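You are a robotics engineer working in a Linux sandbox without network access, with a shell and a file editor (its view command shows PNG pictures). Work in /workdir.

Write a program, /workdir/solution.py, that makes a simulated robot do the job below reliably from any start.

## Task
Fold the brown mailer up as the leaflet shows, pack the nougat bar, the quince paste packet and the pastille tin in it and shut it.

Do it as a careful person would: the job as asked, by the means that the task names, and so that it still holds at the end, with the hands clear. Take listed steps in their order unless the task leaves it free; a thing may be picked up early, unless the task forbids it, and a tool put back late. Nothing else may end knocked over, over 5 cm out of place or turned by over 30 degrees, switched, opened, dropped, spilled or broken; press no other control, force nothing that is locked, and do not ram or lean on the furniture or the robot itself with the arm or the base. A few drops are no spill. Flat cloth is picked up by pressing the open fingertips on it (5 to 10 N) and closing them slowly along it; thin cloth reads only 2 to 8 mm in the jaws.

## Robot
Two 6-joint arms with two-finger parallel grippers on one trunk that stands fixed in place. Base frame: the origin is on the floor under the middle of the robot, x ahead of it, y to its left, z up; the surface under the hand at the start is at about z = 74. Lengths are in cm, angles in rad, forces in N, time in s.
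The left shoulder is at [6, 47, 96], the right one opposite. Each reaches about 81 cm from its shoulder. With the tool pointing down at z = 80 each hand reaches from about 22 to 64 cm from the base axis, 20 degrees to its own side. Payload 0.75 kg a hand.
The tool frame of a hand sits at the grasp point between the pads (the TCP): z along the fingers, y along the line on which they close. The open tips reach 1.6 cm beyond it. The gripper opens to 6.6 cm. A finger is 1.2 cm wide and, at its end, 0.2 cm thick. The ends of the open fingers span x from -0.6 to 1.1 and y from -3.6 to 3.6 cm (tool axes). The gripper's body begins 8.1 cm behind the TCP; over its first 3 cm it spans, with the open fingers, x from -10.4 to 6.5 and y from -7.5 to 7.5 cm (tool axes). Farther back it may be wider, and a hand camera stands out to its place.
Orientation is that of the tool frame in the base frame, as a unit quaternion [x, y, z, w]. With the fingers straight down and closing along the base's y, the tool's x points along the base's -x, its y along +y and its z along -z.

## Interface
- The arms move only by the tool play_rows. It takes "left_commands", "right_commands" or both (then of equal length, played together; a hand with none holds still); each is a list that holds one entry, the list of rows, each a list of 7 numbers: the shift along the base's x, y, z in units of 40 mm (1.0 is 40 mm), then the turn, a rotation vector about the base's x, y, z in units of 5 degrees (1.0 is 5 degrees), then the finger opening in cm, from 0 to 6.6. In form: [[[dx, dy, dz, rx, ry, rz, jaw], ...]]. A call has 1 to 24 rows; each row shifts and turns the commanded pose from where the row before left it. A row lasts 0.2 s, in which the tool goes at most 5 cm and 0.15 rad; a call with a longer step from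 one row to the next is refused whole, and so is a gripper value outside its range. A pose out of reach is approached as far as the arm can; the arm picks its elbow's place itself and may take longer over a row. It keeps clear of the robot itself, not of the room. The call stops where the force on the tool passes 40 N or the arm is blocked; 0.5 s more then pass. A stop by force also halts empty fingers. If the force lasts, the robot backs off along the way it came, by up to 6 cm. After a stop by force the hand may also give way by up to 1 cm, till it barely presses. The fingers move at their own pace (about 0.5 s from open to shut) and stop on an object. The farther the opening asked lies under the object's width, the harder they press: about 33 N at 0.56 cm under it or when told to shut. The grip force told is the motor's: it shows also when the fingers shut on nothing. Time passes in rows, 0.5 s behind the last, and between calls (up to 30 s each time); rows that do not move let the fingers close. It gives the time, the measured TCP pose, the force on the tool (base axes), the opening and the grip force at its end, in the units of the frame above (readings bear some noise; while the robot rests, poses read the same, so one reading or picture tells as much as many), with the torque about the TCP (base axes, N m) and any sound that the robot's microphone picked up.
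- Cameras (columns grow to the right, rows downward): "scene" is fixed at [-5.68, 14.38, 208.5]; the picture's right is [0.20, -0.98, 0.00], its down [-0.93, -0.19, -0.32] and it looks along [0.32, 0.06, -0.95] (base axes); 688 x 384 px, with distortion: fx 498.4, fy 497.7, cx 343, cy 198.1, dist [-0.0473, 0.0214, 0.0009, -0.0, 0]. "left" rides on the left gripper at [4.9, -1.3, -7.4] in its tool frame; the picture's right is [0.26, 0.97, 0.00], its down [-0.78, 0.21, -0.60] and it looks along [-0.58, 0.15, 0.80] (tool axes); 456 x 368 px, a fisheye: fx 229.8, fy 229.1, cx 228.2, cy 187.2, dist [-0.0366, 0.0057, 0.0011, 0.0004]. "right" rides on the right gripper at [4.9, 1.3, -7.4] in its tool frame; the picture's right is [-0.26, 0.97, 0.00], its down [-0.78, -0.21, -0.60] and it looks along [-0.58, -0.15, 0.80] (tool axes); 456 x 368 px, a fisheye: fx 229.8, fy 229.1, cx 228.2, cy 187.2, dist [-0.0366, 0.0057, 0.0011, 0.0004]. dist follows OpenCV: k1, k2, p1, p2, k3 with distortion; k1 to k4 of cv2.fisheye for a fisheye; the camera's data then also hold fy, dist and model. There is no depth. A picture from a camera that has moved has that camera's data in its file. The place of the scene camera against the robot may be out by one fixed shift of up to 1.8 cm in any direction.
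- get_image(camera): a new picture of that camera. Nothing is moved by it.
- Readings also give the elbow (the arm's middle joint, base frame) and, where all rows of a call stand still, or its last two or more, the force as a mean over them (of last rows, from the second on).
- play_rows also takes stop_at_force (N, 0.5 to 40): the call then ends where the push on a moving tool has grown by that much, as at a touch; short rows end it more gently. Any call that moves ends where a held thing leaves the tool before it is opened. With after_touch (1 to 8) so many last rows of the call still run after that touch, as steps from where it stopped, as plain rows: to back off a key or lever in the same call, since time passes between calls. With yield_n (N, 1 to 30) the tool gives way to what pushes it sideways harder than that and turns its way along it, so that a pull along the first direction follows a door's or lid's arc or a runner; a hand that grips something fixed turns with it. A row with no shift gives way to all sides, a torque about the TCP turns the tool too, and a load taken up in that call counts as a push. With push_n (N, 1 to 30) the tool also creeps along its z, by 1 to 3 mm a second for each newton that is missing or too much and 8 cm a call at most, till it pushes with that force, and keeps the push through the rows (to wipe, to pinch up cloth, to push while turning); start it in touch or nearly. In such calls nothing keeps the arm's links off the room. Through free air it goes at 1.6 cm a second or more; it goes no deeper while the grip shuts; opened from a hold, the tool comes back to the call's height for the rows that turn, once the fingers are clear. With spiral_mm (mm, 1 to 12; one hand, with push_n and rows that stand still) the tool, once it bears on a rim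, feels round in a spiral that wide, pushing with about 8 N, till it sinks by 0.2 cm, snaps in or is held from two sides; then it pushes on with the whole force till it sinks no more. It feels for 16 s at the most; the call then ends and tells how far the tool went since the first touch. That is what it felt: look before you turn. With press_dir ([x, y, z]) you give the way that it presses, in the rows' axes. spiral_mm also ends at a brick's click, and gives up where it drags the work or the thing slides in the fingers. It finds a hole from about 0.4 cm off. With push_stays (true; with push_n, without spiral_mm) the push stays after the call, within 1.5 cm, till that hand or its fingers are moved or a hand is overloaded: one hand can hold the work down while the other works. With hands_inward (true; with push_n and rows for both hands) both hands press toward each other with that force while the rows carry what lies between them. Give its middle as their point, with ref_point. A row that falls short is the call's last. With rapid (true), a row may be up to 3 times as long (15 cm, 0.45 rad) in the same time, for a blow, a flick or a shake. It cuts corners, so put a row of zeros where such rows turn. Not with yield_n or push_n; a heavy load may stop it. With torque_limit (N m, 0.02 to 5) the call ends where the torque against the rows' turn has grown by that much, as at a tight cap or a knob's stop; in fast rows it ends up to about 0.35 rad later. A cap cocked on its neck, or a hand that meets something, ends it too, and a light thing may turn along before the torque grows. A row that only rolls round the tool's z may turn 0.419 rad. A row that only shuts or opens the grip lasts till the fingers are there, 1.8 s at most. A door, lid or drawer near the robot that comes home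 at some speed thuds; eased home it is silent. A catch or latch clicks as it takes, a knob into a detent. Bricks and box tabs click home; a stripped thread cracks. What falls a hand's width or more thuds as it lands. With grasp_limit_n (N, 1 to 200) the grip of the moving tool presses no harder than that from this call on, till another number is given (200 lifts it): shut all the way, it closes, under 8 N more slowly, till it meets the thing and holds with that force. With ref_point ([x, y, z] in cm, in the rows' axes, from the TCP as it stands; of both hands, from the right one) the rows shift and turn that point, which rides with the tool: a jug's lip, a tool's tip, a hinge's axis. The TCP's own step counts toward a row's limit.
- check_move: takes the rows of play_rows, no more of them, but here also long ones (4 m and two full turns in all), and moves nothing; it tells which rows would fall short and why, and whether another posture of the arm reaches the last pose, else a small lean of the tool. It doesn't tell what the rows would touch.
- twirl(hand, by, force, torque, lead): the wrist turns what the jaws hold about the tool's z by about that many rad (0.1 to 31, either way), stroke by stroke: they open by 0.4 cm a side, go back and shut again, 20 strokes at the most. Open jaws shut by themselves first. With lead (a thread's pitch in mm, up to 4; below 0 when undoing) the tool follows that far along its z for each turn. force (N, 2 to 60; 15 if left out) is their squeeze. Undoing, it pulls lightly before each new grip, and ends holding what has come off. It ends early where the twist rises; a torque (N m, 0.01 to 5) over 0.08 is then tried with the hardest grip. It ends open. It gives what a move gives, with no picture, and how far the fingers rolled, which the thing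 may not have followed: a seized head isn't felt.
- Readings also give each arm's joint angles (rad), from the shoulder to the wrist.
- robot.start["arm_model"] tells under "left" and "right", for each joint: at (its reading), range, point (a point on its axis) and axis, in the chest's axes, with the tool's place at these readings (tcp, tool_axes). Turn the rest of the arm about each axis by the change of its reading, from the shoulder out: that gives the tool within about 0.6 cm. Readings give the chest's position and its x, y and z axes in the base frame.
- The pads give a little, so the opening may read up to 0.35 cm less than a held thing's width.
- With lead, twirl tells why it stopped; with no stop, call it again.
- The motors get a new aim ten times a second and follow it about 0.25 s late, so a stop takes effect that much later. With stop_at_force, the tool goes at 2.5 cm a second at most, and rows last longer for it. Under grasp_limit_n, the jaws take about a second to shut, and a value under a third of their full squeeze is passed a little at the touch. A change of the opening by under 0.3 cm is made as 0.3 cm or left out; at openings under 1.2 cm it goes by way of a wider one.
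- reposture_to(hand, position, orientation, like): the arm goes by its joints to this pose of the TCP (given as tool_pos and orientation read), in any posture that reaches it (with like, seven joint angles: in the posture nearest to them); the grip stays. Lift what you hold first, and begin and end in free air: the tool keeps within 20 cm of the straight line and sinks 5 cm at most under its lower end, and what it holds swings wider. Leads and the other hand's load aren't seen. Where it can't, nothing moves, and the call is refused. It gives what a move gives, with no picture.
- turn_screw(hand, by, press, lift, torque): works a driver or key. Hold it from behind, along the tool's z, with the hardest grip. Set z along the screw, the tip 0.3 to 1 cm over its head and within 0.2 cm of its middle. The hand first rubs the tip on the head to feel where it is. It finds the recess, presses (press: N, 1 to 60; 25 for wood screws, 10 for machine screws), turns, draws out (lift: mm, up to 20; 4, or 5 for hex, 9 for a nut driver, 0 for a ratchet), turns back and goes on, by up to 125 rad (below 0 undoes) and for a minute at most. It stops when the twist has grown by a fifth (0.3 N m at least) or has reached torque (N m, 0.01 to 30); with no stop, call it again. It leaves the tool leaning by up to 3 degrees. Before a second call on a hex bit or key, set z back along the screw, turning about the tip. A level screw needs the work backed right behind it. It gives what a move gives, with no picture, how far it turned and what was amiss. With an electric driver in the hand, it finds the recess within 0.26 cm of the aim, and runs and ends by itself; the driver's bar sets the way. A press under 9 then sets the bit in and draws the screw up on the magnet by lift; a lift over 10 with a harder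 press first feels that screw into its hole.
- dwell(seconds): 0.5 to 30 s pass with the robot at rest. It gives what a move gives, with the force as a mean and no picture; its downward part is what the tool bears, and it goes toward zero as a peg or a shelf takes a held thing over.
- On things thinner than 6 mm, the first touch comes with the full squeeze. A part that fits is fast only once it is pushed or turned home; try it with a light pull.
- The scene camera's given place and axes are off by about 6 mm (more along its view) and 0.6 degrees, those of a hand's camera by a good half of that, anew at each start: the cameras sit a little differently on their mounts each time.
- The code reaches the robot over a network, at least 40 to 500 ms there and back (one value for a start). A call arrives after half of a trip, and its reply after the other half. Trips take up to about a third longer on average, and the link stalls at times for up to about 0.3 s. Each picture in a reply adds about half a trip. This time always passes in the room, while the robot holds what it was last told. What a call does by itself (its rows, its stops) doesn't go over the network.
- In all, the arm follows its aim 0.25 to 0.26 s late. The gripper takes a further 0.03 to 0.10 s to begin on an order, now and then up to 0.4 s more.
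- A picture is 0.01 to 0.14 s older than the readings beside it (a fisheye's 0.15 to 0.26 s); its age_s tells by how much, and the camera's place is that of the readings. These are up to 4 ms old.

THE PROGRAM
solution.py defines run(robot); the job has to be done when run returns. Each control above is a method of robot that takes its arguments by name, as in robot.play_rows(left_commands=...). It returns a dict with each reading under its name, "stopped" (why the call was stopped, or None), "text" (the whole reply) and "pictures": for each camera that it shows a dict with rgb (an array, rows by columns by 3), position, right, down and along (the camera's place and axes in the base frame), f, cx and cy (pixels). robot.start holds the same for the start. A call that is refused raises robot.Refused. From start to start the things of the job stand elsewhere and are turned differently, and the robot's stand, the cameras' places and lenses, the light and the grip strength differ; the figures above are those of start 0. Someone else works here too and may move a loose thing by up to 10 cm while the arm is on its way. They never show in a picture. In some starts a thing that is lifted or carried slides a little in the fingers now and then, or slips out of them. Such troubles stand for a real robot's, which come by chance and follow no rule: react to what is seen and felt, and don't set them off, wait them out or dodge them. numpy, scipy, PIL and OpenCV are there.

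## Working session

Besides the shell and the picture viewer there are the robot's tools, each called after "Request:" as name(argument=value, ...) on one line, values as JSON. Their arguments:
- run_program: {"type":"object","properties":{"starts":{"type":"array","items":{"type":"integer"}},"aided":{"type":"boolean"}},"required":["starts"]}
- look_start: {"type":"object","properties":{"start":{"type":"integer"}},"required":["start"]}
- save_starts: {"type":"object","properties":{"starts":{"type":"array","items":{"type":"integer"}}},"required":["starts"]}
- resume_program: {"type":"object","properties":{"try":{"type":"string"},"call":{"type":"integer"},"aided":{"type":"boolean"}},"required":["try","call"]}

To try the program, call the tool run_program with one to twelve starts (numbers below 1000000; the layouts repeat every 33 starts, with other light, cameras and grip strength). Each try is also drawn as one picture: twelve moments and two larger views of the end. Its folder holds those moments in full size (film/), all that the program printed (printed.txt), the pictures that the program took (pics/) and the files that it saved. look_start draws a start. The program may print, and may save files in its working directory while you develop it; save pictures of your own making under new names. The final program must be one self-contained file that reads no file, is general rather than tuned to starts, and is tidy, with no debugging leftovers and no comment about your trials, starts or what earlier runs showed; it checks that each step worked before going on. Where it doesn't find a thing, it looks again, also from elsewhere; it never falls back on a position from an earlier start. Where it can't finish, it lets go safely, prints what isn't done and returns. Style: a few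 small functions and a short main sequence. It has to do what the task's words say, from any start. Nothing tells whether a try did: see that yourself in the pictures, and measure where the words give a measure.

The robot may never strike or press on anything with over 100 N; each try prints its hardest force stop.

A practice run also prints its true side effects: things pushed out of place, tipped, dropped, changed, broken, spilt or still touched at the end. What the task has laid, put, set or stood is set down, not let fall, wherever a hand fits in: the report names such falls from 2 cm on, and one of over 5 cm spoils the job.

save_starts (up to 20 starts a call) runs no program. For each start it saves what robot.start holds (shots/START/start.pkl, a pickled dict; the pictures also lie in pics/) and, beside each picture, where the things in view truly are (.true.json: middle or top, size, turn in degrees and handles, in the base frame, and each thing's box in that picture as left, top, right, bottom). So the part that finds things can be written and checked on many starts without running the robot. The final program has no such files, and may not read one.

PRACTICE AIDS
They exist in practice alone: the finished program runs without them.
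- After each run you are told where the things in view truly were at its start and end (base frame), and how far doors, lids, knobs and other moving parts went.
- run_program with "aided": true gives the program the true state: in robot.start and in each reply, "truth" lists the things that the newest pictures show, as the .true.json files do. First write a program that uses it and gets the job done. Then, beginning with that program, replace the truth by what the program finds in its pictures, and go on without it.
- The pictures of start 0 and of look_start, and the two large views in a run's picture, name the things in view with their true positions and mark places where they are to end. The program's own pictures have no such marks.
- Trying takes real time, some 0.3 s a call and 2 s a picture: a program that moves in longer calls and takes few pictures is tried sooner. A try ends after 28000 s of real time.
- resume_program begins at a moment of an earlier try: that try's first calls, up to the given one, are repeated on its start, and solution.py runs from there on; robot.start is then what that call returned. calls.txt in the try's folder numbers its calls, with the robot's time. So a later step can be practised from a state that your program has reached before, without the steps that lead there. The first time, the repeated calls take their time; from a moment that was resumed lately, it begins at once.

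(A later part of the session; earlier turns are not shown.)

```bash
cd /workdir; cat motion.py
```

```text
import re
from itertools import zip_longest

import numpy as np
import cv2
from scipy.optimize import least_squares
from scipy.spatial.transform import Rotation as Rot

X, Y, Z = np.eye(3)
HANDS = ('left', 'right')
JOINTS = [0, 1, 3, 4, 5, 6]                 # the readings list one joint that is fixed
TIP = np.array([0.4, 0.0, 1.55])            # middle of the fingers' ends, in tool axes
SLACK = np.array([0.003, 0.016, 0.008, 0.002, 0.005, 0.002])   # lag of each joint by friction, rad
STIFF = np.array([350, 265, 227, 60, 60, 30]) * 100            # of each joint, N cm per rad
BULK = np.array([(-0.8, 7.5, -9.7), (-0.8, -7.5, -9.7), (-10.8, 0, -9.7), (6.1, 0, -9.7)])   # the gripper's body, from TIP
STAND = (17.5, 83.8)                        # how far ahead and how high the robot's stand reaches


class Failed(Exception):
    pass


def unit(v):
    return np.asarray(v, float) / np.linalg.norm(v)


def turn(axis, deg):
    return cv2.Rodrigues(unit(axis) * np.radians(deg))[0]


def frame(z, y):
    z = unit(z)
    y = unit(y - z * np.dot(y, z))
    return np.column_stack([np.cross(y, z), y, z])


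def rotvec(R):
    return Rot.from_matrix(R).as_rotvec()


class Arm:
    """Kinematics of one arm, and what it was last told."""

    def __init__(self, start, hand):
        model, chest = start['arm_model'][hand], np.array(start['chest position'])
        self.q0 = np.array(model['at'])[JOINTS]
        self.range = np.array(model['range'])[JOINTS]
        self.points = np.array(model['point'])[JOINTS] + chest
        self.axes = np.array([unit(model['axis'][j]) for j in JOINTS])
        self.cross = [np.cross(np.eye(3), a) for a in self.axes]
        self.R0 = Rot.from_matrix(np.array(model['tool_axes']).T).as_matrix()
        self.tip0 = np.array(model['tcp']) + chest + self.R0 @ TIP
        self.hand = hand
        self.zero = np.zeros(6)             # true joint angles less their readings
        self.read(start)
        self.forget()

    def read(self, reply):
        R = Rot.from_quat(reply[self.hand + '_orientation']).as_matrix()
        q = np.array(reply[self.hand + '_joint angles'])[JOINTS]
        self.q = self.ik(reply[self.hand + '_tool_pos'] + R @ TIP, R, q)[0] if abs(q[4]) > 0.3 else q
        self.opening = reply[self.hand + '_opening']
        self.force = np.array(reply[self.hand + '_force'])

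    def fk(self, q):
        R, t, points, axes = np.eye(3), np.zeros(3), [], []
        for a, K, p, d in zip(self.axes, self.cross, self.points, q - self.q0):
            points.append(R @ p + t)
            axes.append(R @ a)
            step = np.eye(3) + np.sin(d) * K + (1 - np.cos(d)) * K @ K
            t, R = t + R @ (p - step @ p), R @ step
        tip, axes = R @ self.tip0 + t, np.array(axes)
        return tip, R @ self.R0, np.vstack([np.cross(axes, tip - np.array(points)).T, axes.T])

    def ik(self, tip, R, q):
        for _ in range(60):
            p, S, J = self.fk(q)
            miss = np.r_[tip - p, 20 * rotvec(R @ S.T)]
            if np.abs(miss).max() < 2e-3:
                break
            J[3:] *= 20
            d = np.linalg.solve(J.T @ J + 0.05 * np.eye(6), J.T @ miss)
            q = q + d * min(1, 0.3 / np.abs(d).max())
        return q, np.abs(miss).max()

    def posture(self, tip, R):
        """Joint angles for a pose, with the wrist bent the usual way; None if it is out of reach."""
        for roll, spin in ((0, 0), (0, 2), (0, -2), (1.5, -1), (-1.5, 1)):
            q, miss = self.ik(tip, R, np.array([0.8 if self.hand == 'right' else -0.8, 0.5, 1.3, roll, 1.2, spin]))
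            if q[4] < 0:
                q = q * [1, 1, 1, 1, -1, 1] + [0, 0, 0, np.pi, 0, np.pi]
            q = (q + np.pi) % (2 * np.pi) - np.pi
            if miss < 0.1 and self.allows(q, 0.03):
                return q
        return None

    def fits(self, tip, R):
        """Whether a pose is within reach, off the wrist's dead point and clear of the robot's stand."""
        if any(x < STAND[0] - 3 * (z > STAND[1]) for x, _, z in tip + BULK @ R.T):
            return False
        q = self.posture(tip, R)
        return q is not None and q[4] > 0.25 and self.allows(q, 0.07)

    def allows(self, q, margin=0):
        return np.all(q - self.zero > self.range[:, 0] + margin) and np.all(q - self.zero < self.range[:, 1] - margin)

    def pose(self):
        return self.fk(self.q + self.zero)[:2]

    def forget(self):
        """Take the command to lie where the arm is, as it does at the start and after a stop."""
        self.told = self.goal = self.turned = self.q    # the command, the same less friction, and where it last turned
        self.way = np.zeros(6)
        self.aim = (*self.pose(), min(6.6, self.opening), np.zeros(3))

    def settle(self):
        """In free air the readings tell where the command lies."""
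        sliding = np.abs(self.goal - self.turned) > 0.01
        self.told = self.q + np.where(sliding, SLACK * self.way, np.clip(self.told - self.q, -SLACK, SLACK))
        self.goal = self.q

    def solve(self, poses):
        """Joint readings for these true poses, plus what the soft joints give under each push."""
        q, goals = self.q + self.zero, []
        for tip, R, _, push in poses:
            q, miss = self.ik(tip, R, q)
            if miss > 0.3 or not self.allows(q):
                raise Failed(f'the {self.hand} hand cannot reach {np.round(tip)} {miss:.1f} {q.round(2)}')
            goals.append(q - self.zero + push @ self.fk(q)[2][:3] / STIFF)
        return goals

    def rows(self, goals, poses):
        """Rows that lead the rubbing joints through these goals."""
        rows, (p0, R0, _) = [], self.fk(self.told)
        for goal, pose in zip(goals, poses):
            change = goal - self.goal
            moved = (np.abs(change) > 0.003) | (change * self.way > 0)
            self.turned = np.where(moved & (change * self.way <= 0), self.goal, self.turned)
            self.way, self.goal = np.where(moved, np.sign(change), self.way), np.where(moved, goal, self.goal)
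            self.told, self.aim = goal + SLACK * self.way, pose
            p, R, _ = self.fk(self.told)
            shift, spin = (p - R @ TIP) - (p0 - R0 @ TIP), rotvec(R @ R0.T)
            cut = min(1, 4.9 / (np.linalg.norm(shift) + 1e-9), 0.148 / (np.linalg.norm(spin) + 1e-9))
            rows.append([float(v) for v in (*shift * cut / 4, *np.degrees(spin) * cut / 5, np.clip(pose[2], 0, 6.6))])
            R1 = Rot.from_rotvec(spin * cut).as_matrix() @ R0
            p0, R0 = p0 - R0 @ TIP + shift * cut + R1 @ TIP, R1
        self.told = self.ik(p0, R0, self.told)[0]
        return rows


def spread(paths, step, angle):
    """Cut the hands' paths into common steps."""
    n = max(map(len, paths.values()))
    paths = {h: p + [p[-1]] * (n - len(p)) for h, p in paths.items()}
    out = {h: [] for h in paths}
    for k in range(1, n):
        legs = {h: (p[k - 1], p[k], rotvec(p[k][1] @ p[k - 1][1].T)) for h, p in paths.items()}
        size = max(max(np.linalg.norm(b[0] - a[0]) / step, np.linalg.norm(w) / angle, np.linalg.norm(b[3] - a[3]) / 6)
                   for a, b, w in legs.values())
        for t in np.linspace(0, 1, 1 + max(1, int(size + 0.999)))[1:]:
            for h, (a, b, w) in legs.items():
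                tip, jaw, push = (a[i] + (b[i] - a[i]) * t for i in (0, 2, 3))
                out[h].append((tip, Rot.from_rotvec(w * t).as_matrix() @ a[1], jaw, push))
    return out


class Body:
    """Both arms, moved by the true poses of their fingertips."""

    def __init__(self, robot):
        self.robot = robot
        self.arm = {h: Arm(robot.start, h) for h in HANDS}
        self.heard = ''

    def note(self, reply):
        for arm in self.arm.values():
            arm.read(reply)
        self.heard += reply['text']

    def move(self, paths, step=2.5, angle=0.11, rest=0, free=False, may_stop=False, **options):
        """Take each hand through its waypoints (tip, R, jaw, push); None or a missing item stays as it was."""
        full = {h: [self.arm[h].aim] for h in paths}
        for h, path in paths.items():
            for point in path:
                full[h].append(tuple(a if b is None else b for a, b in zip_longest(full[h][-1], point)))
        poses = {h: p + p[-1:] * rest for h, p in spread(full, step, angle).items()}
        goals = {h: self.arm[h].solve(p) for h, p in poses.items()}
        k = 0
        while k < len(next(iter(poses.values()))):
            rows = {h + '_commands': [self.arm[h].rows(goals[h][k:k + 24], poses[h][k:k + 24])] for h in paths}
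            reply = self.robot.play_rows(**rows, **options)
            self.note(reply)
            stop = reply['stopped'] or 'out of reach' * ('out of reach' in reply['text'])
            if stop:
                self.regain([h for h in HANDS if h not in paths])
            if stop: print('  STOP', stop[:90])  #dev
            if slip := re.search(r'row (\d+).*left the tool', stop):    # card slides through the fingers all the time
                k += int(slip[1])
            elif not stop:
                k += 24
            elif may_stop:
                return
            else:
                raise Failed(f'a move was stopped: {stop}')
        for h in paths if free else ():
            self.arm[h].settle()

    def regain(self, idle):
        """A stop cancels the commands of both hands: give an idle hand its push back."""
        pushes = {h: [self.arm[h].aim] for h in idle if self.arm[h].aim[3].any()}
        for arm in self.arm.values():
            arm.forget()
        if pushes:
            self.move(pushes, may_stop=True)

    def grip(self, hand, jaw, **options):
        """Move the fingers alone. With the wrist bent under a load the robot reports a stop, which does no harm."""
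        self.move({hand: [(None, None, jaw)]}, may_stop=True, **options)
        self.arm[hand].aim = (*self.arm[hand].aim[:2], jaw, self.arm[hand].aim[3])

    def travel(self, paths, **options):
        """A quick move through free air."""
        self.move({h: self.swing(h, *path[0][:3]) + path[1:] for h, path in paths.items()},
                  step=4, angle=0.14, rest=1, free=True, **options)

    def swing(self, hand, tip, R, jaw):
        """Waypoints to a pose by way of the joints, so that the wrist turns the way it can."""
        arm = self.arm[hand]
        q0, q1 = arm.q + arm.zero, arm.posture(tip, R)
        if q1 is None:
            raise Failed(f'the {hand} hand cannot reach {np.round(tip)}')
        path = []
        for t in np.linspace(0, 1, int(np.abs(q1 - q0).max() / 0.1) + 2)[1:]:
            p, S, _ = arm.fk(q0 + t * (q1 - q0))
            path.append((np.r_[p[:2], max(p[2], arm.aim[0][2] * (1 - t) + tip[2] * t)], S, jaw))
        return path
```

```bash
cd /workdir; cat vision.py hands.py
```

```text
TABLE = 74.0
CARD = 0.27
THICK = 1.6                                 # of all three goods
GOODS = {                                   # length, width, range of hue, least saturation
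    'pastille tin': (7.2, 4.8, (240, 290), 0.22),
    'quince paste packet': (8.5, 4.5, (5, 29), 0.36),
    'nougat bar': (11, 3.6, (40, 66), 0.45)}
CELL = 0.2
GRID = np.stack(np.meshgrid(np.arange(6, 86, CELL), np.arange(-64, 72, CELL), [0.0]), -1)[:, :, 0]


def panels():
    """The blank's panels as (parent, outline), in cm with u to the right and v toward the lid.

    Outlines run anticlockwise and begin with their crease."""
    found = {
        'base': (None, [(-9.33, -5.65), (9.33, -5.65), (9.33, 5.65), (-9.33, 5.65)]),
        'front': ('base', [(9, -5.65), (-9, -5.65), (-9, -12.1), (9, -12.1)]),
        'back': ('base', [(-9, 5.65), (9, 5.65), (9, 12.14), (-9, 12.14)]),
        'lid': ('back', [(-8.25, 12.14), (8.25, 12.14), (8.25, 23.1), (-8.25, 23.1)]),
        'tuck': ('lid', [(-7.85, 23.1), (7.85, 23.1), (7.75, 27.6), (7.1, 28.7), (5.9, 29.15), (-5.9, 29.15),
                         (-7.1, 28.7), (-7.75, 27.6)])}
    ear = [(9, 12.0), (9, 6.0), (14.35, 6.05), (14.35, 10.35), (12.2, 11.7)]
    half = {
        'outer': ('base', [(9.33, 5.8), (9.33, -5.8), (15.84, -5.8), (15.84, 5.8)]),
        'top': ('outer', [(15.84, 5.45), (15.84, -5.45), (16.5, -5.45), (16.5, 5.45)]),
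        'inner': ('top', [(16.5, 5.4), (16.5, -5.4), (22.92, -5.1), (22.92, 5.1)]),
        'front ear': ('front', [(u, -v) for u, v in ear[1::-1] + ear[:1:-1]]),
        'back ear': ('back', ear),
        'wing': ('lid', [(8.25, 22.65), (8.25, 12.55), (9.5, 12.7), (10.6, 13.3), (11.9, 14.3), (13, 15.7),
                         (13.9, 17.1), (13.9, 20.6)])}
    for name, (parent, outline) in half.items():
        mirrored = [(-u, v) for u, v in outline[1::-1] + outline[:1:-1]]
        for side, points in (('right ', outline), ('left ', mirrored)):
            found[side + name] = (side + parent if parent in half else parent, points)
    return {name: (parent, np.array(points, float)) for name, (parent, points) in found.items()}


PANELS = panels()
CREASES = list(PANELS)[1:]


def rim(outline, gap=0.5):
    """Points along an outline, with the outward normal at each."""
    points, normals = [], []
    for a, b in zip(outline, np.roll(outline, -1, 0)):
        n = max(1, int(np.linalg.norm(b - a) / gap))
        t = unit(b - a)
        points += [(*(a + (b - a) * (k + 0.5) / n), 0) for k in range(n)]
        normals += [(t[1], -t[0], 0)] * n
    return np.array(points), np.array(normals)


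RIMS = {name: rim(outline) for name, (_, outline) in PANELS.items()}


def fold(x):
    """Where each panel lies, as (R, t) for points of the flat blank, given the pose and the creases in x."""
    u, v, z, yaw = x['pose']
    place = {'base': (turn(Z, yaw), np.array([u, v, z]))}
    for name in CREASES:
        parent, outline = PANELS[name]
        R, t = place[parent]
        hinge, bend = np.array([*outline[0], CARD / 2]), turn([*(outline[1] - outline[0]), 0], x[name])
        place[name] = R @ bend, t + R @ (hinge - bend @ hinge)
    return place


def cast(place, eye, points):
    """The first panel on the way from the eye to each point: how far (1 is at the point), and its normal."""
    near, normal = np.full(len(points), np.inf), np.zeros((len(points), 3))
    for name, (R, t) in place.items():
        outline = PANELS[name][1]
        origin, rays = (eye - t) @ R, (points - eye) @ R
        far = (CARD / 2 - origin[2]) / (rays[:, 2] + 1e-12)
        hits = origin[:2] + rays[:, :2] * far[:, None]
        edges = np.roll(outline, -1, 0) - outline
        inward = np.c_[-edges[:, 1], edges[:, 0]] / np.linalg.norm(edges, axis=1)[:, None]
        first = np.all(hits @ inward.T > (outline * inward).sum(1) - 0.12, axis=1) & (far > 0) & (far < near)
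        near[first], normal[first] = far[first], R[:, 2]
    return near, normal


def grey(picture):
    """The colour that grey things have in this camera."""
    pixels = np.asarray(picture['rgb'], np.float32)[::3, ::3].reshape(-1, 3)
    pixels = pixels[(pixels.min(1) > 45) & (pixels.max(1) < 250)]
    tints, tint = np.log(pixels / pixels[:, 1:2]), np.zeros(3, np.float32)
    for width in (0.25, 0.15, 0.1, 0.06, 0.06):
        tint = np.median(tints[np.abs(tints - tint).max(1) < width], 0)
    return np.exp(tint)


class View:
    """One picture, with the readings that place its camera."""

    def __init__(self, name, picture, arm=None, tint=1):
        self.name, self.data, self.arm = name, picture, arm
        self.at = np.array(picture['position'], float)
        self.axes = np.array([picture[k] for k in ('right', 'down', 'along')], float).T
        self.rgb = cv2.GaussianBlur(np.asarray(picture['rgb'], np.float32) / tint, (0, 0), 0.7)
        self.light = self.rgb.mean(-1)
        self.warm = (self.rgb[..., 0] - self.rgb[..., 2]) / (self.rgb.sum(-1) + 15)
        if arm:
            self.q, self.opening = arm.q, arm.opening
            tip, R, _ = arm.fk(arm.q)
            self.at, self.axes = (self.at - tip) @ R, R.T @ self.axes

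    def camera(self, x):
        """The camera's place and axes in the base frame."""
        if not self.arm:
            return self.at + x['scene'][:3], Rot.from_rotvec(x['scene'][3:]).as_matrix() @ self.axes
        tip, R, _ = self.arm.fk(self.q + x[self.name + ' joints'])
        return tip + R @ (self.at + x[self.name + ' mount']), R @ self.axes

    def project(self, camera, points):
        a, b, depth = np.moveaxis((points - camera[0]) @ camera[1], -1, 0)
        k = self.data['dist']
        if self.data['model'] == 'fisheye':
            r = np.hypot(a, b) + 1e-9
            t = np.arctan2(r, depth)
            scale = t * np.polyval([k[3], k[2], k[1], k[0], 1], t * t) / r
            a, b = a * scale, b * scale
        else:
            a, b = a / depth, b / depth
            r2 = a * a + b * b
            scale = np.polyval([k[4], k[1], k[0], 1], r2)
            a, b = (a * scale + 2 * k[2] * a * b + k[3] * (r2 + 2 * a * a),
                    b * scale + 2 * k[3] * a * b + k[2] * (r2 + 2 * b * b))
        return np.stack([a * self.data['f'] + self.data['cx'], b * self.data['fy'] + self.data['cy']], -1)

    def overhead(self, x, z):
        """Hue, saturation and value of the level z, on the cells of GRID; black where it is out of sight."""
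        camera, points = self.camera(x), GRID + z * Z
        pixels = self.project(camera, points).astype(np.float32)
        sight = points - camera[0]
        pixels[sight @ camera[1][:, 2] < 0.5 * np.linalg.norm(sight, axis=-1)] = -9
        return cv2.cvtColor(cv2.remap(self.rgb / 255, pixels, None, cv2.INTER_LINEAR), cv2.COLOR_RGB2HSV)

    def across(self, camera, points, along, outward):
        """The pixels of points on an edge, and the edge's outward normal in the picture."""
        pixels = self.project(camera, points)
        t = self.project(camera, points + 0.05 * along) - pixels
        normal = t[:, ::-1] * [1, -1] / (np.linalg.norm(t, axis=1)[:, None] + 1e-9)
        out = ((self.project(camera, points + 0.05 * outward) - pixels) * normal).sum(1)
        return pixels, normal * np.where(out < 0, -1, 1)[:, None]

    def profiles(self, image, pixels, normal, reach):
        """The image just inside and just outside of each place up to `reach` pixels across an edge."""
        steps = np.arange(-reach - 1.5, reach + 1.6, 0.5)
        grid = (pixels[:, None] + normal[:, None] * steps[:, None]).astype(np.float32)
        values = cv2.remap(image, grid[..., 0], grid[..., 1], cv2.INTER_LINEAR)
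        return steps[3:-3], values[:, :-6], values[:, 6:]


def find_good(view, x, name):
    """A good's middle, its turn, and by how much its outline is off the true size; None if it doesn't show."""
    length, width, hues, least = GOODS[name]
    masks = [cv2.morphologyEx(cv2.inRange(view.overhead(x, z), (hues[0], least, 0.12), (hues[1], 1, 2)),
                              cv2.MORPH_CLOSE, np.ones((5, 5))) for z in (TABLE, TABLE + THICK)]
    mask = cv2.morphologyEx(masks[0] & masks[1], cv2.MORPH_OPEN, np.ones((4, 4)))
    found = []
    for outline in cv2.findContours(mask, cv2.RETR_EXTERNAL, cv2.CHAIN_APPROX_SIMPLE)[0]:
        middle, size, yaw = cv2.minAreaRect(outline)
        off = CELL * (np.sort(size) + 1) - (width, length)
        if cv2.contourArea(outline) * CELL ** 2 > 0.25 * length * width and off.max() < 2.5:
            found.append((GRID[0, 0] + CELL * np.array([*middle, 0]), yaw + 90 * (size[1] > size[0]), np.abs(off).max()))
    return min(found, key=lambda f: f[2], default=None)


def find_blank(views, x):
    """The pose at which the flat blank covers the most brown and the least bare table."""
    votes = 0
    for view in views:
        hue, saturation, value = np.moveaxis(view.overhead(x, TABLE), -1, 0)
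        votes += (value > 0.22) * np.where((abs(hue - 34) < 7) & (abs(saturation - 0.36) < 0.15), 1, -1.0 * (value > 0.33))
    votes, cell, best = cv2.resize(np.float32(votes), None, fx=0.25, fy=0.25, interpolation=cv2.INTER_AREA), 4 * CELL, []
    for yaw in range(-180, 180, 4):
        stamp = np.zeros((81, 81), np.float32)
        for _, outline in PANELS.values():
            cv2.fillConvexPoly(stamp, np.int32(np.round(outline @ turn(Z, yaw)[:2, :2].T / cell + 40)), 1)
        _, score, _, cells = cv2.minMaxLoc(cv2.filter2D(votes, -1, stamp, borderType=cv2.BORDER_CONSTANT))
        best.append((score, *(GRID[0, 0, :2] + cell * (np.array(cells) + 0.375)), TABLE, yaw))
    return np.array(max(best)[1:])


def finger_edges(opening):
    """Points on the outline of the two fingers' ends from TIP, the way along it and the way out of it."""
    found = []
    for s in (-1, 1):
        near, far = (np.array([x, s * (opening / 2 - 0.07), 1.35]) - TIP for x in (0.98, -0.04))
        for p, along, out, span in ((far, near - far, (0, -s, 1), np.linspace(0.2, 0.8, 7)),
                                    (near, (0.18, s * 0.5, -1), (1, s, 0), np.linspace(0.3, 3, 9)),
                                    (far, (-0.35, s * 0.09, -1), (-1, -s, 0), np.linspace(0.3, 3, 9))):
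            found += [(p + np.array(along) * t, along, out) for t in span]
    return np.array(found, float).transpose(1, 0, 2)


def camera_mount(views):
    """How far a hand's camera sits off its stated place, from where the open fingers show."""
    shift = np.zeros(3)
    for reach in (24, 16, 10, 5, 3):
        found = []
        for view in views:
            points, along, out = finger_edges(view.opening)
            pixels, normal = view.across((view.at + shift, view.axes), points, along, out)
            steps, inside, outside = view.profiles(view.light, pixels, normal, reach)
            step = (outside - inside) / (outside + inside + 60)
            good = step.max(1) > 0.05
            found.append((view, points[good], (pixels + normal * steps[step.argmax(1), None])[good], normal[good]))

        def misses(s):
            return np.concatenate([((v.project((v.at + s, v.axes), p) - seen) * n).sum(1) for v, p, seen, n in found] + [s])
        shift = least_squares(misses, shift, loss='cauchy', f_scale=max(0.6, reach / 5)).x
    return shift


def card_edges(view, x, reach, names=PANELS):
    """Match the panels' edges that should show with steps of colour or shade in the picture.

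    Gives for each edge point its panel, its place on the blank, the matched pixel, the normal there and a weight."""
    place, camera = fold(x), view.camera(x)
    which = np.concatenate([[list(PANELS).index(n)] * len(RIMS[n][0]) for n in names])
    flat, out = (np.vstack([RIMS[n][k] for n in names]) for k in (0, 1))
    R, t = (np.array([place[n][k] for n in PANELS])[which] for k in (0, 1))
    out, face = np.einsum('nij,nj->ni', R, out), R[:, :, 2]
    sight = np.einsum('nij,nj->ni', R, flat) + t - camera[0]
    flat[:, 2] = CARD * (((sight * out).sum(1) > 0) == ((sight * face).sum(1) < 0))
    points = np.einsum('nij,nj->ni', R, flat) + t
    along, distance = np.cross(face, out), np.linalg.norm(sight, axis=1)
    aside = np.cross(sight, along)
    aside *= (np.sign((aside * out).sum(1)) / np.linalg.norm(aside, axis=1))[:, None]
    pixels, normal = view.across(camera, points, along, aside)
    behind, other = cast(place, camera[0], points + aside * 0.4)
    hidden = (1 - cast(place, camera[0], points + aside * 0.2)[0]) * distance > 0.8
    free, stepped = np.isinf(behind), np.abs((other * face).sum(1)) < 0.87
    steps, inside, outside = view.profiles(view.warm, pixels, normal, reach)
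    _, lit, beyond = view.profiles(view.light, pixels, normal, reach)
    card = (inside > 0.07) & (inside < 0.33) & (lit > 25)
    colour = (inside - outside) / 0.05 * (outside < 0.11) * (beyond > 0.62 * lit)
    shade = np.abs(lit - beyond) / (lit + beyond + 10) / 0.04 * (outside > 0.07) * (outside < 0.33)
    score = np.where(free[:, None], colour, shade) * card
    best = (np.minimum(score, 4 + 0.1 * score) * (1 - 0.3 * (steps / reach) ** 2)).argmax(1)
    shown = ~hidden & (free | stepped) & (view.profiles(view.light, pixels, normal, 0)[1][:, 0] > 12)
    weight = (score[np.arange(len(best)), best] > 1) * np.where(free, 1, 0.4)
    return [a[shown] for a in (which, flat, pixels + normal * steps[best, None], normal, weight)]


def fit(views, x, spread, reaches=(14, 8, 4, 2.5)):
    """Adjust the entries of x that `spread` names, with their uncertainties, till the model lies on the pictures.

    Gives the new x and the number of edge points that agree with it."""
    sizes = np.cumsum([np.size(x[k]) for k in spread])[:-1]
    scale = np.concatenate([np.broadcast_to(s, np.size(x[k])) for k, s in spread.items()])

    def state(d):
        return {**x, **{k: x[k] + part.reshape(np.shape(x[k])) for k, part in zip(spread, np.split(d * scale, sizes))}}

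    def misses(d):
        y = state(d)
        place = fold(y)
        R, t = (np.array([place[n][k] for n in PANELS]) for k in (0, 1))
        return np.concatenate([((view.project(view.camera(y), np.einsum('nij,nj->ni', R[which], flat) + t[which])
                                 - seen) * normal).sum(1) for view, (which, flat, seen, normal, _) in found])

    d = np.zeros(len(scale))
    for reach in reaches:
        found = [(view, card_edges(view, state(d), reach)) for view in views]
        weight = np.concatenate([edges[4] for _, edges in found])
        miss = misses(d)
        J = np.array([(misses(d + step) - miss) / 0.01 for step in np.eye(len(d)) * 0.01]).T
        start, width = d, reach
        for _ in range(12):
            width = max(0.8, reach / 6, width * 0.7)
            trust = 0.15 * weight / (1 + ((miss + J @ (d - start)) / width) ** 2) ** 2 / width
            d = np.linalg.solve(J.T * trust @ J + np.eye(len(d)), J.T * trust @ (J @ start - miss))
    return state(d), int(((np.abs(misses(d)) < 1.5) & (weight > 0)).sum())


def unknown():
    x = {name: 0.0 for name in CREASES}
    for hand in HANDS:
        x.update({hand + ' joints': np.zeros(6), hand + ' mount': np.zeros(3)})
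    return {**x, 'scene': np.zeros(6), 'pose': np.array([0, 0, TABLE, 0.0])}
SIDE = {'left': -1, 'right': 1}
OTHER = {'left': 'right', 'right': 'left'}
FIRST = np.array([31.5, -0.3, TABLE, -98])  # poses of the mailer at which both hands reach what they work on
SECOND = np.array([38.7, 1, TABLE, -93])


def tool(lean, tilt, eye=-Y):
    """Tool axes: the fingers lean `tilt` degrees off the vertical toward `lean`, the camera is on the side `eye`."""
    z = unit([*lean, 0]) * np.sin(np.radians(tilt)) - Z * np.cos(np.radians(tilt))
    return frame(z, np.cross(z, eye))


def polar(r, deg):
    return r * np.array([np.cos(np.radians(deg)), np.sin(np.radians(deg))])


def finger(point, R, jaw, side):
    """The waypoint that puts the tip of the finger toward `side` on a point."""
    return np.asarray(point, float) - R[:, 1] * np.sign(R[:, 1] @ side) * jaw / 2, R, jaw


class Hands(Body):
    """Moves in the mailer's frame. Points are given for the right hand, and mirrored for the left."""

    def __init__(self, robot):
        super().__init__(robot)
        self.x = unknown()
        self.tint = {camera: grey(picture) for camera, picture in robot.start['pictures'].items()}

    def axes(self, hand):
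        return turn(Z, self.x['pose'][3]) * [SIDE[hand], 1, 1]

    def at(self, hand):
        return (self.arm[hand].pose()[0] - self.x['pose'][:3]) @ self.axes(hand)

    def aim(self, hand):
        return (self.arm[hand].aim[0] - self.x['pose'][:3]) @ self.axes(hand)

    def placed(self, hand, path):
        B, out = self.axes(hand), []
        for p, R, jaw, push in (tuple(w) + (None,) * (4 - len(w)) for w in path):
            out.append((None if p is None else self.x['pose'][:3] + B @ p,
                        None if R is None else B @ R * [1, SIDE[hand], 1], jaw, None if push is None else B @ push))
        return out

    def go(self, hand, *path, **how):
        self.move({hand: self.placed(hand, path)}, **how)

    def fly(self, hand, *path):
        self.travel({hand: self.placed(hand, path)})

    def wait(self, seconds):
        self.note(self.robot.dwell(seconds=seconds))

    def view(self, camera):
        return View(camera, self.picture(camera), self.arm.get(camera), self.tint[camera])

    def picture(self, camera):
        return self.robot.get_image(camera=camera)['pictures'][camera]

    def look(self, *hands, creases={}):
        """Find the mailer again: roughly from above, then closely with these hands' cameras."""
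        views = [self.view(c) for c in ('scene', *hands)]
        self.x, _ = fit(views[:1], self.x, {'pose': [2, 2, 0.001, 6]}, (12, 7, 4, 2.5))
        self.x, support = fit(views, self.x, {'pose': [0.5, 0.5, 0.001, 1.5], **creases}, (8, 4, 2.5))
        return support

    def calibrate(self):
        """Find the flat blank, and from pictures of it the offsets of the joints and the cameras."""
        views, self.x['pose'] = [], FIRST
        for point, R in (((13, -3, 12), tool((-1, 0), 5)), ((17, 6, 7), tool((-1, 0), 40)),
                         ((14, 0, 10), tool((-1, 0.5), 15, (1, 0, 0)))):
            self.travel({h: self.placed(h, [(point, R, 6.6)]) for h in HANDS})
            views += [self.view(h) for h in HANDS]
        for hand in HANDS:
            self.x[hand + ' mount'] = camera_mount([v for v in views if v.name == hand])
        above = self.view('scene')
        self.x['pose'] = find_blank(views + [above], self.x)
        self.x, support = fit(views, self.x, {'pose': [2, 2, 0.001, 4], 'left joints': 0.03, 'right joints': 0.03},
                              (30, 20, 12, 6, 3, 2.5))
        for hand, arm in self.arm.items():
            arm.zero = self.x[hand + ' joints']
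            arm.aim = arm.pose() + arm.aim[2:]
        self.x, _ = fit([above], self.x, {'scene': [1.3, 1.3, 1.3, 0.01, 0.01, 0.01]}, (16, 10, 6, 3, 2.5))
        return support

    def hold(self, hand, u, v, R, force=18):
        """Press the card on the table with the shut fingers, and keep it so."""
        self.fly(hand, ((u, v, 10), R, 0), ((u, v, 3),))
        self.go(hand, ((u, v, 0.4),), (None, None, None, -force * Z), step=1.2)

    def away(self, *hands, by=(0, 0, 7)):
        """Take hands off the work, and to their own sides, from where their cameras see the mailer."""
        path = {}
        for hand in hands:
            start = self.aim(hand)
            path[hand] = self.placed(hand, [(None, None, None, 0 * Z), (start + 1.5 * unit(by),), (start + by,)])
        self.move(path)
        self.travel({h: self.placed(h, [((17, -1, 14), tool((-1, 0), 22), 6.6)]) for h in hands})
```

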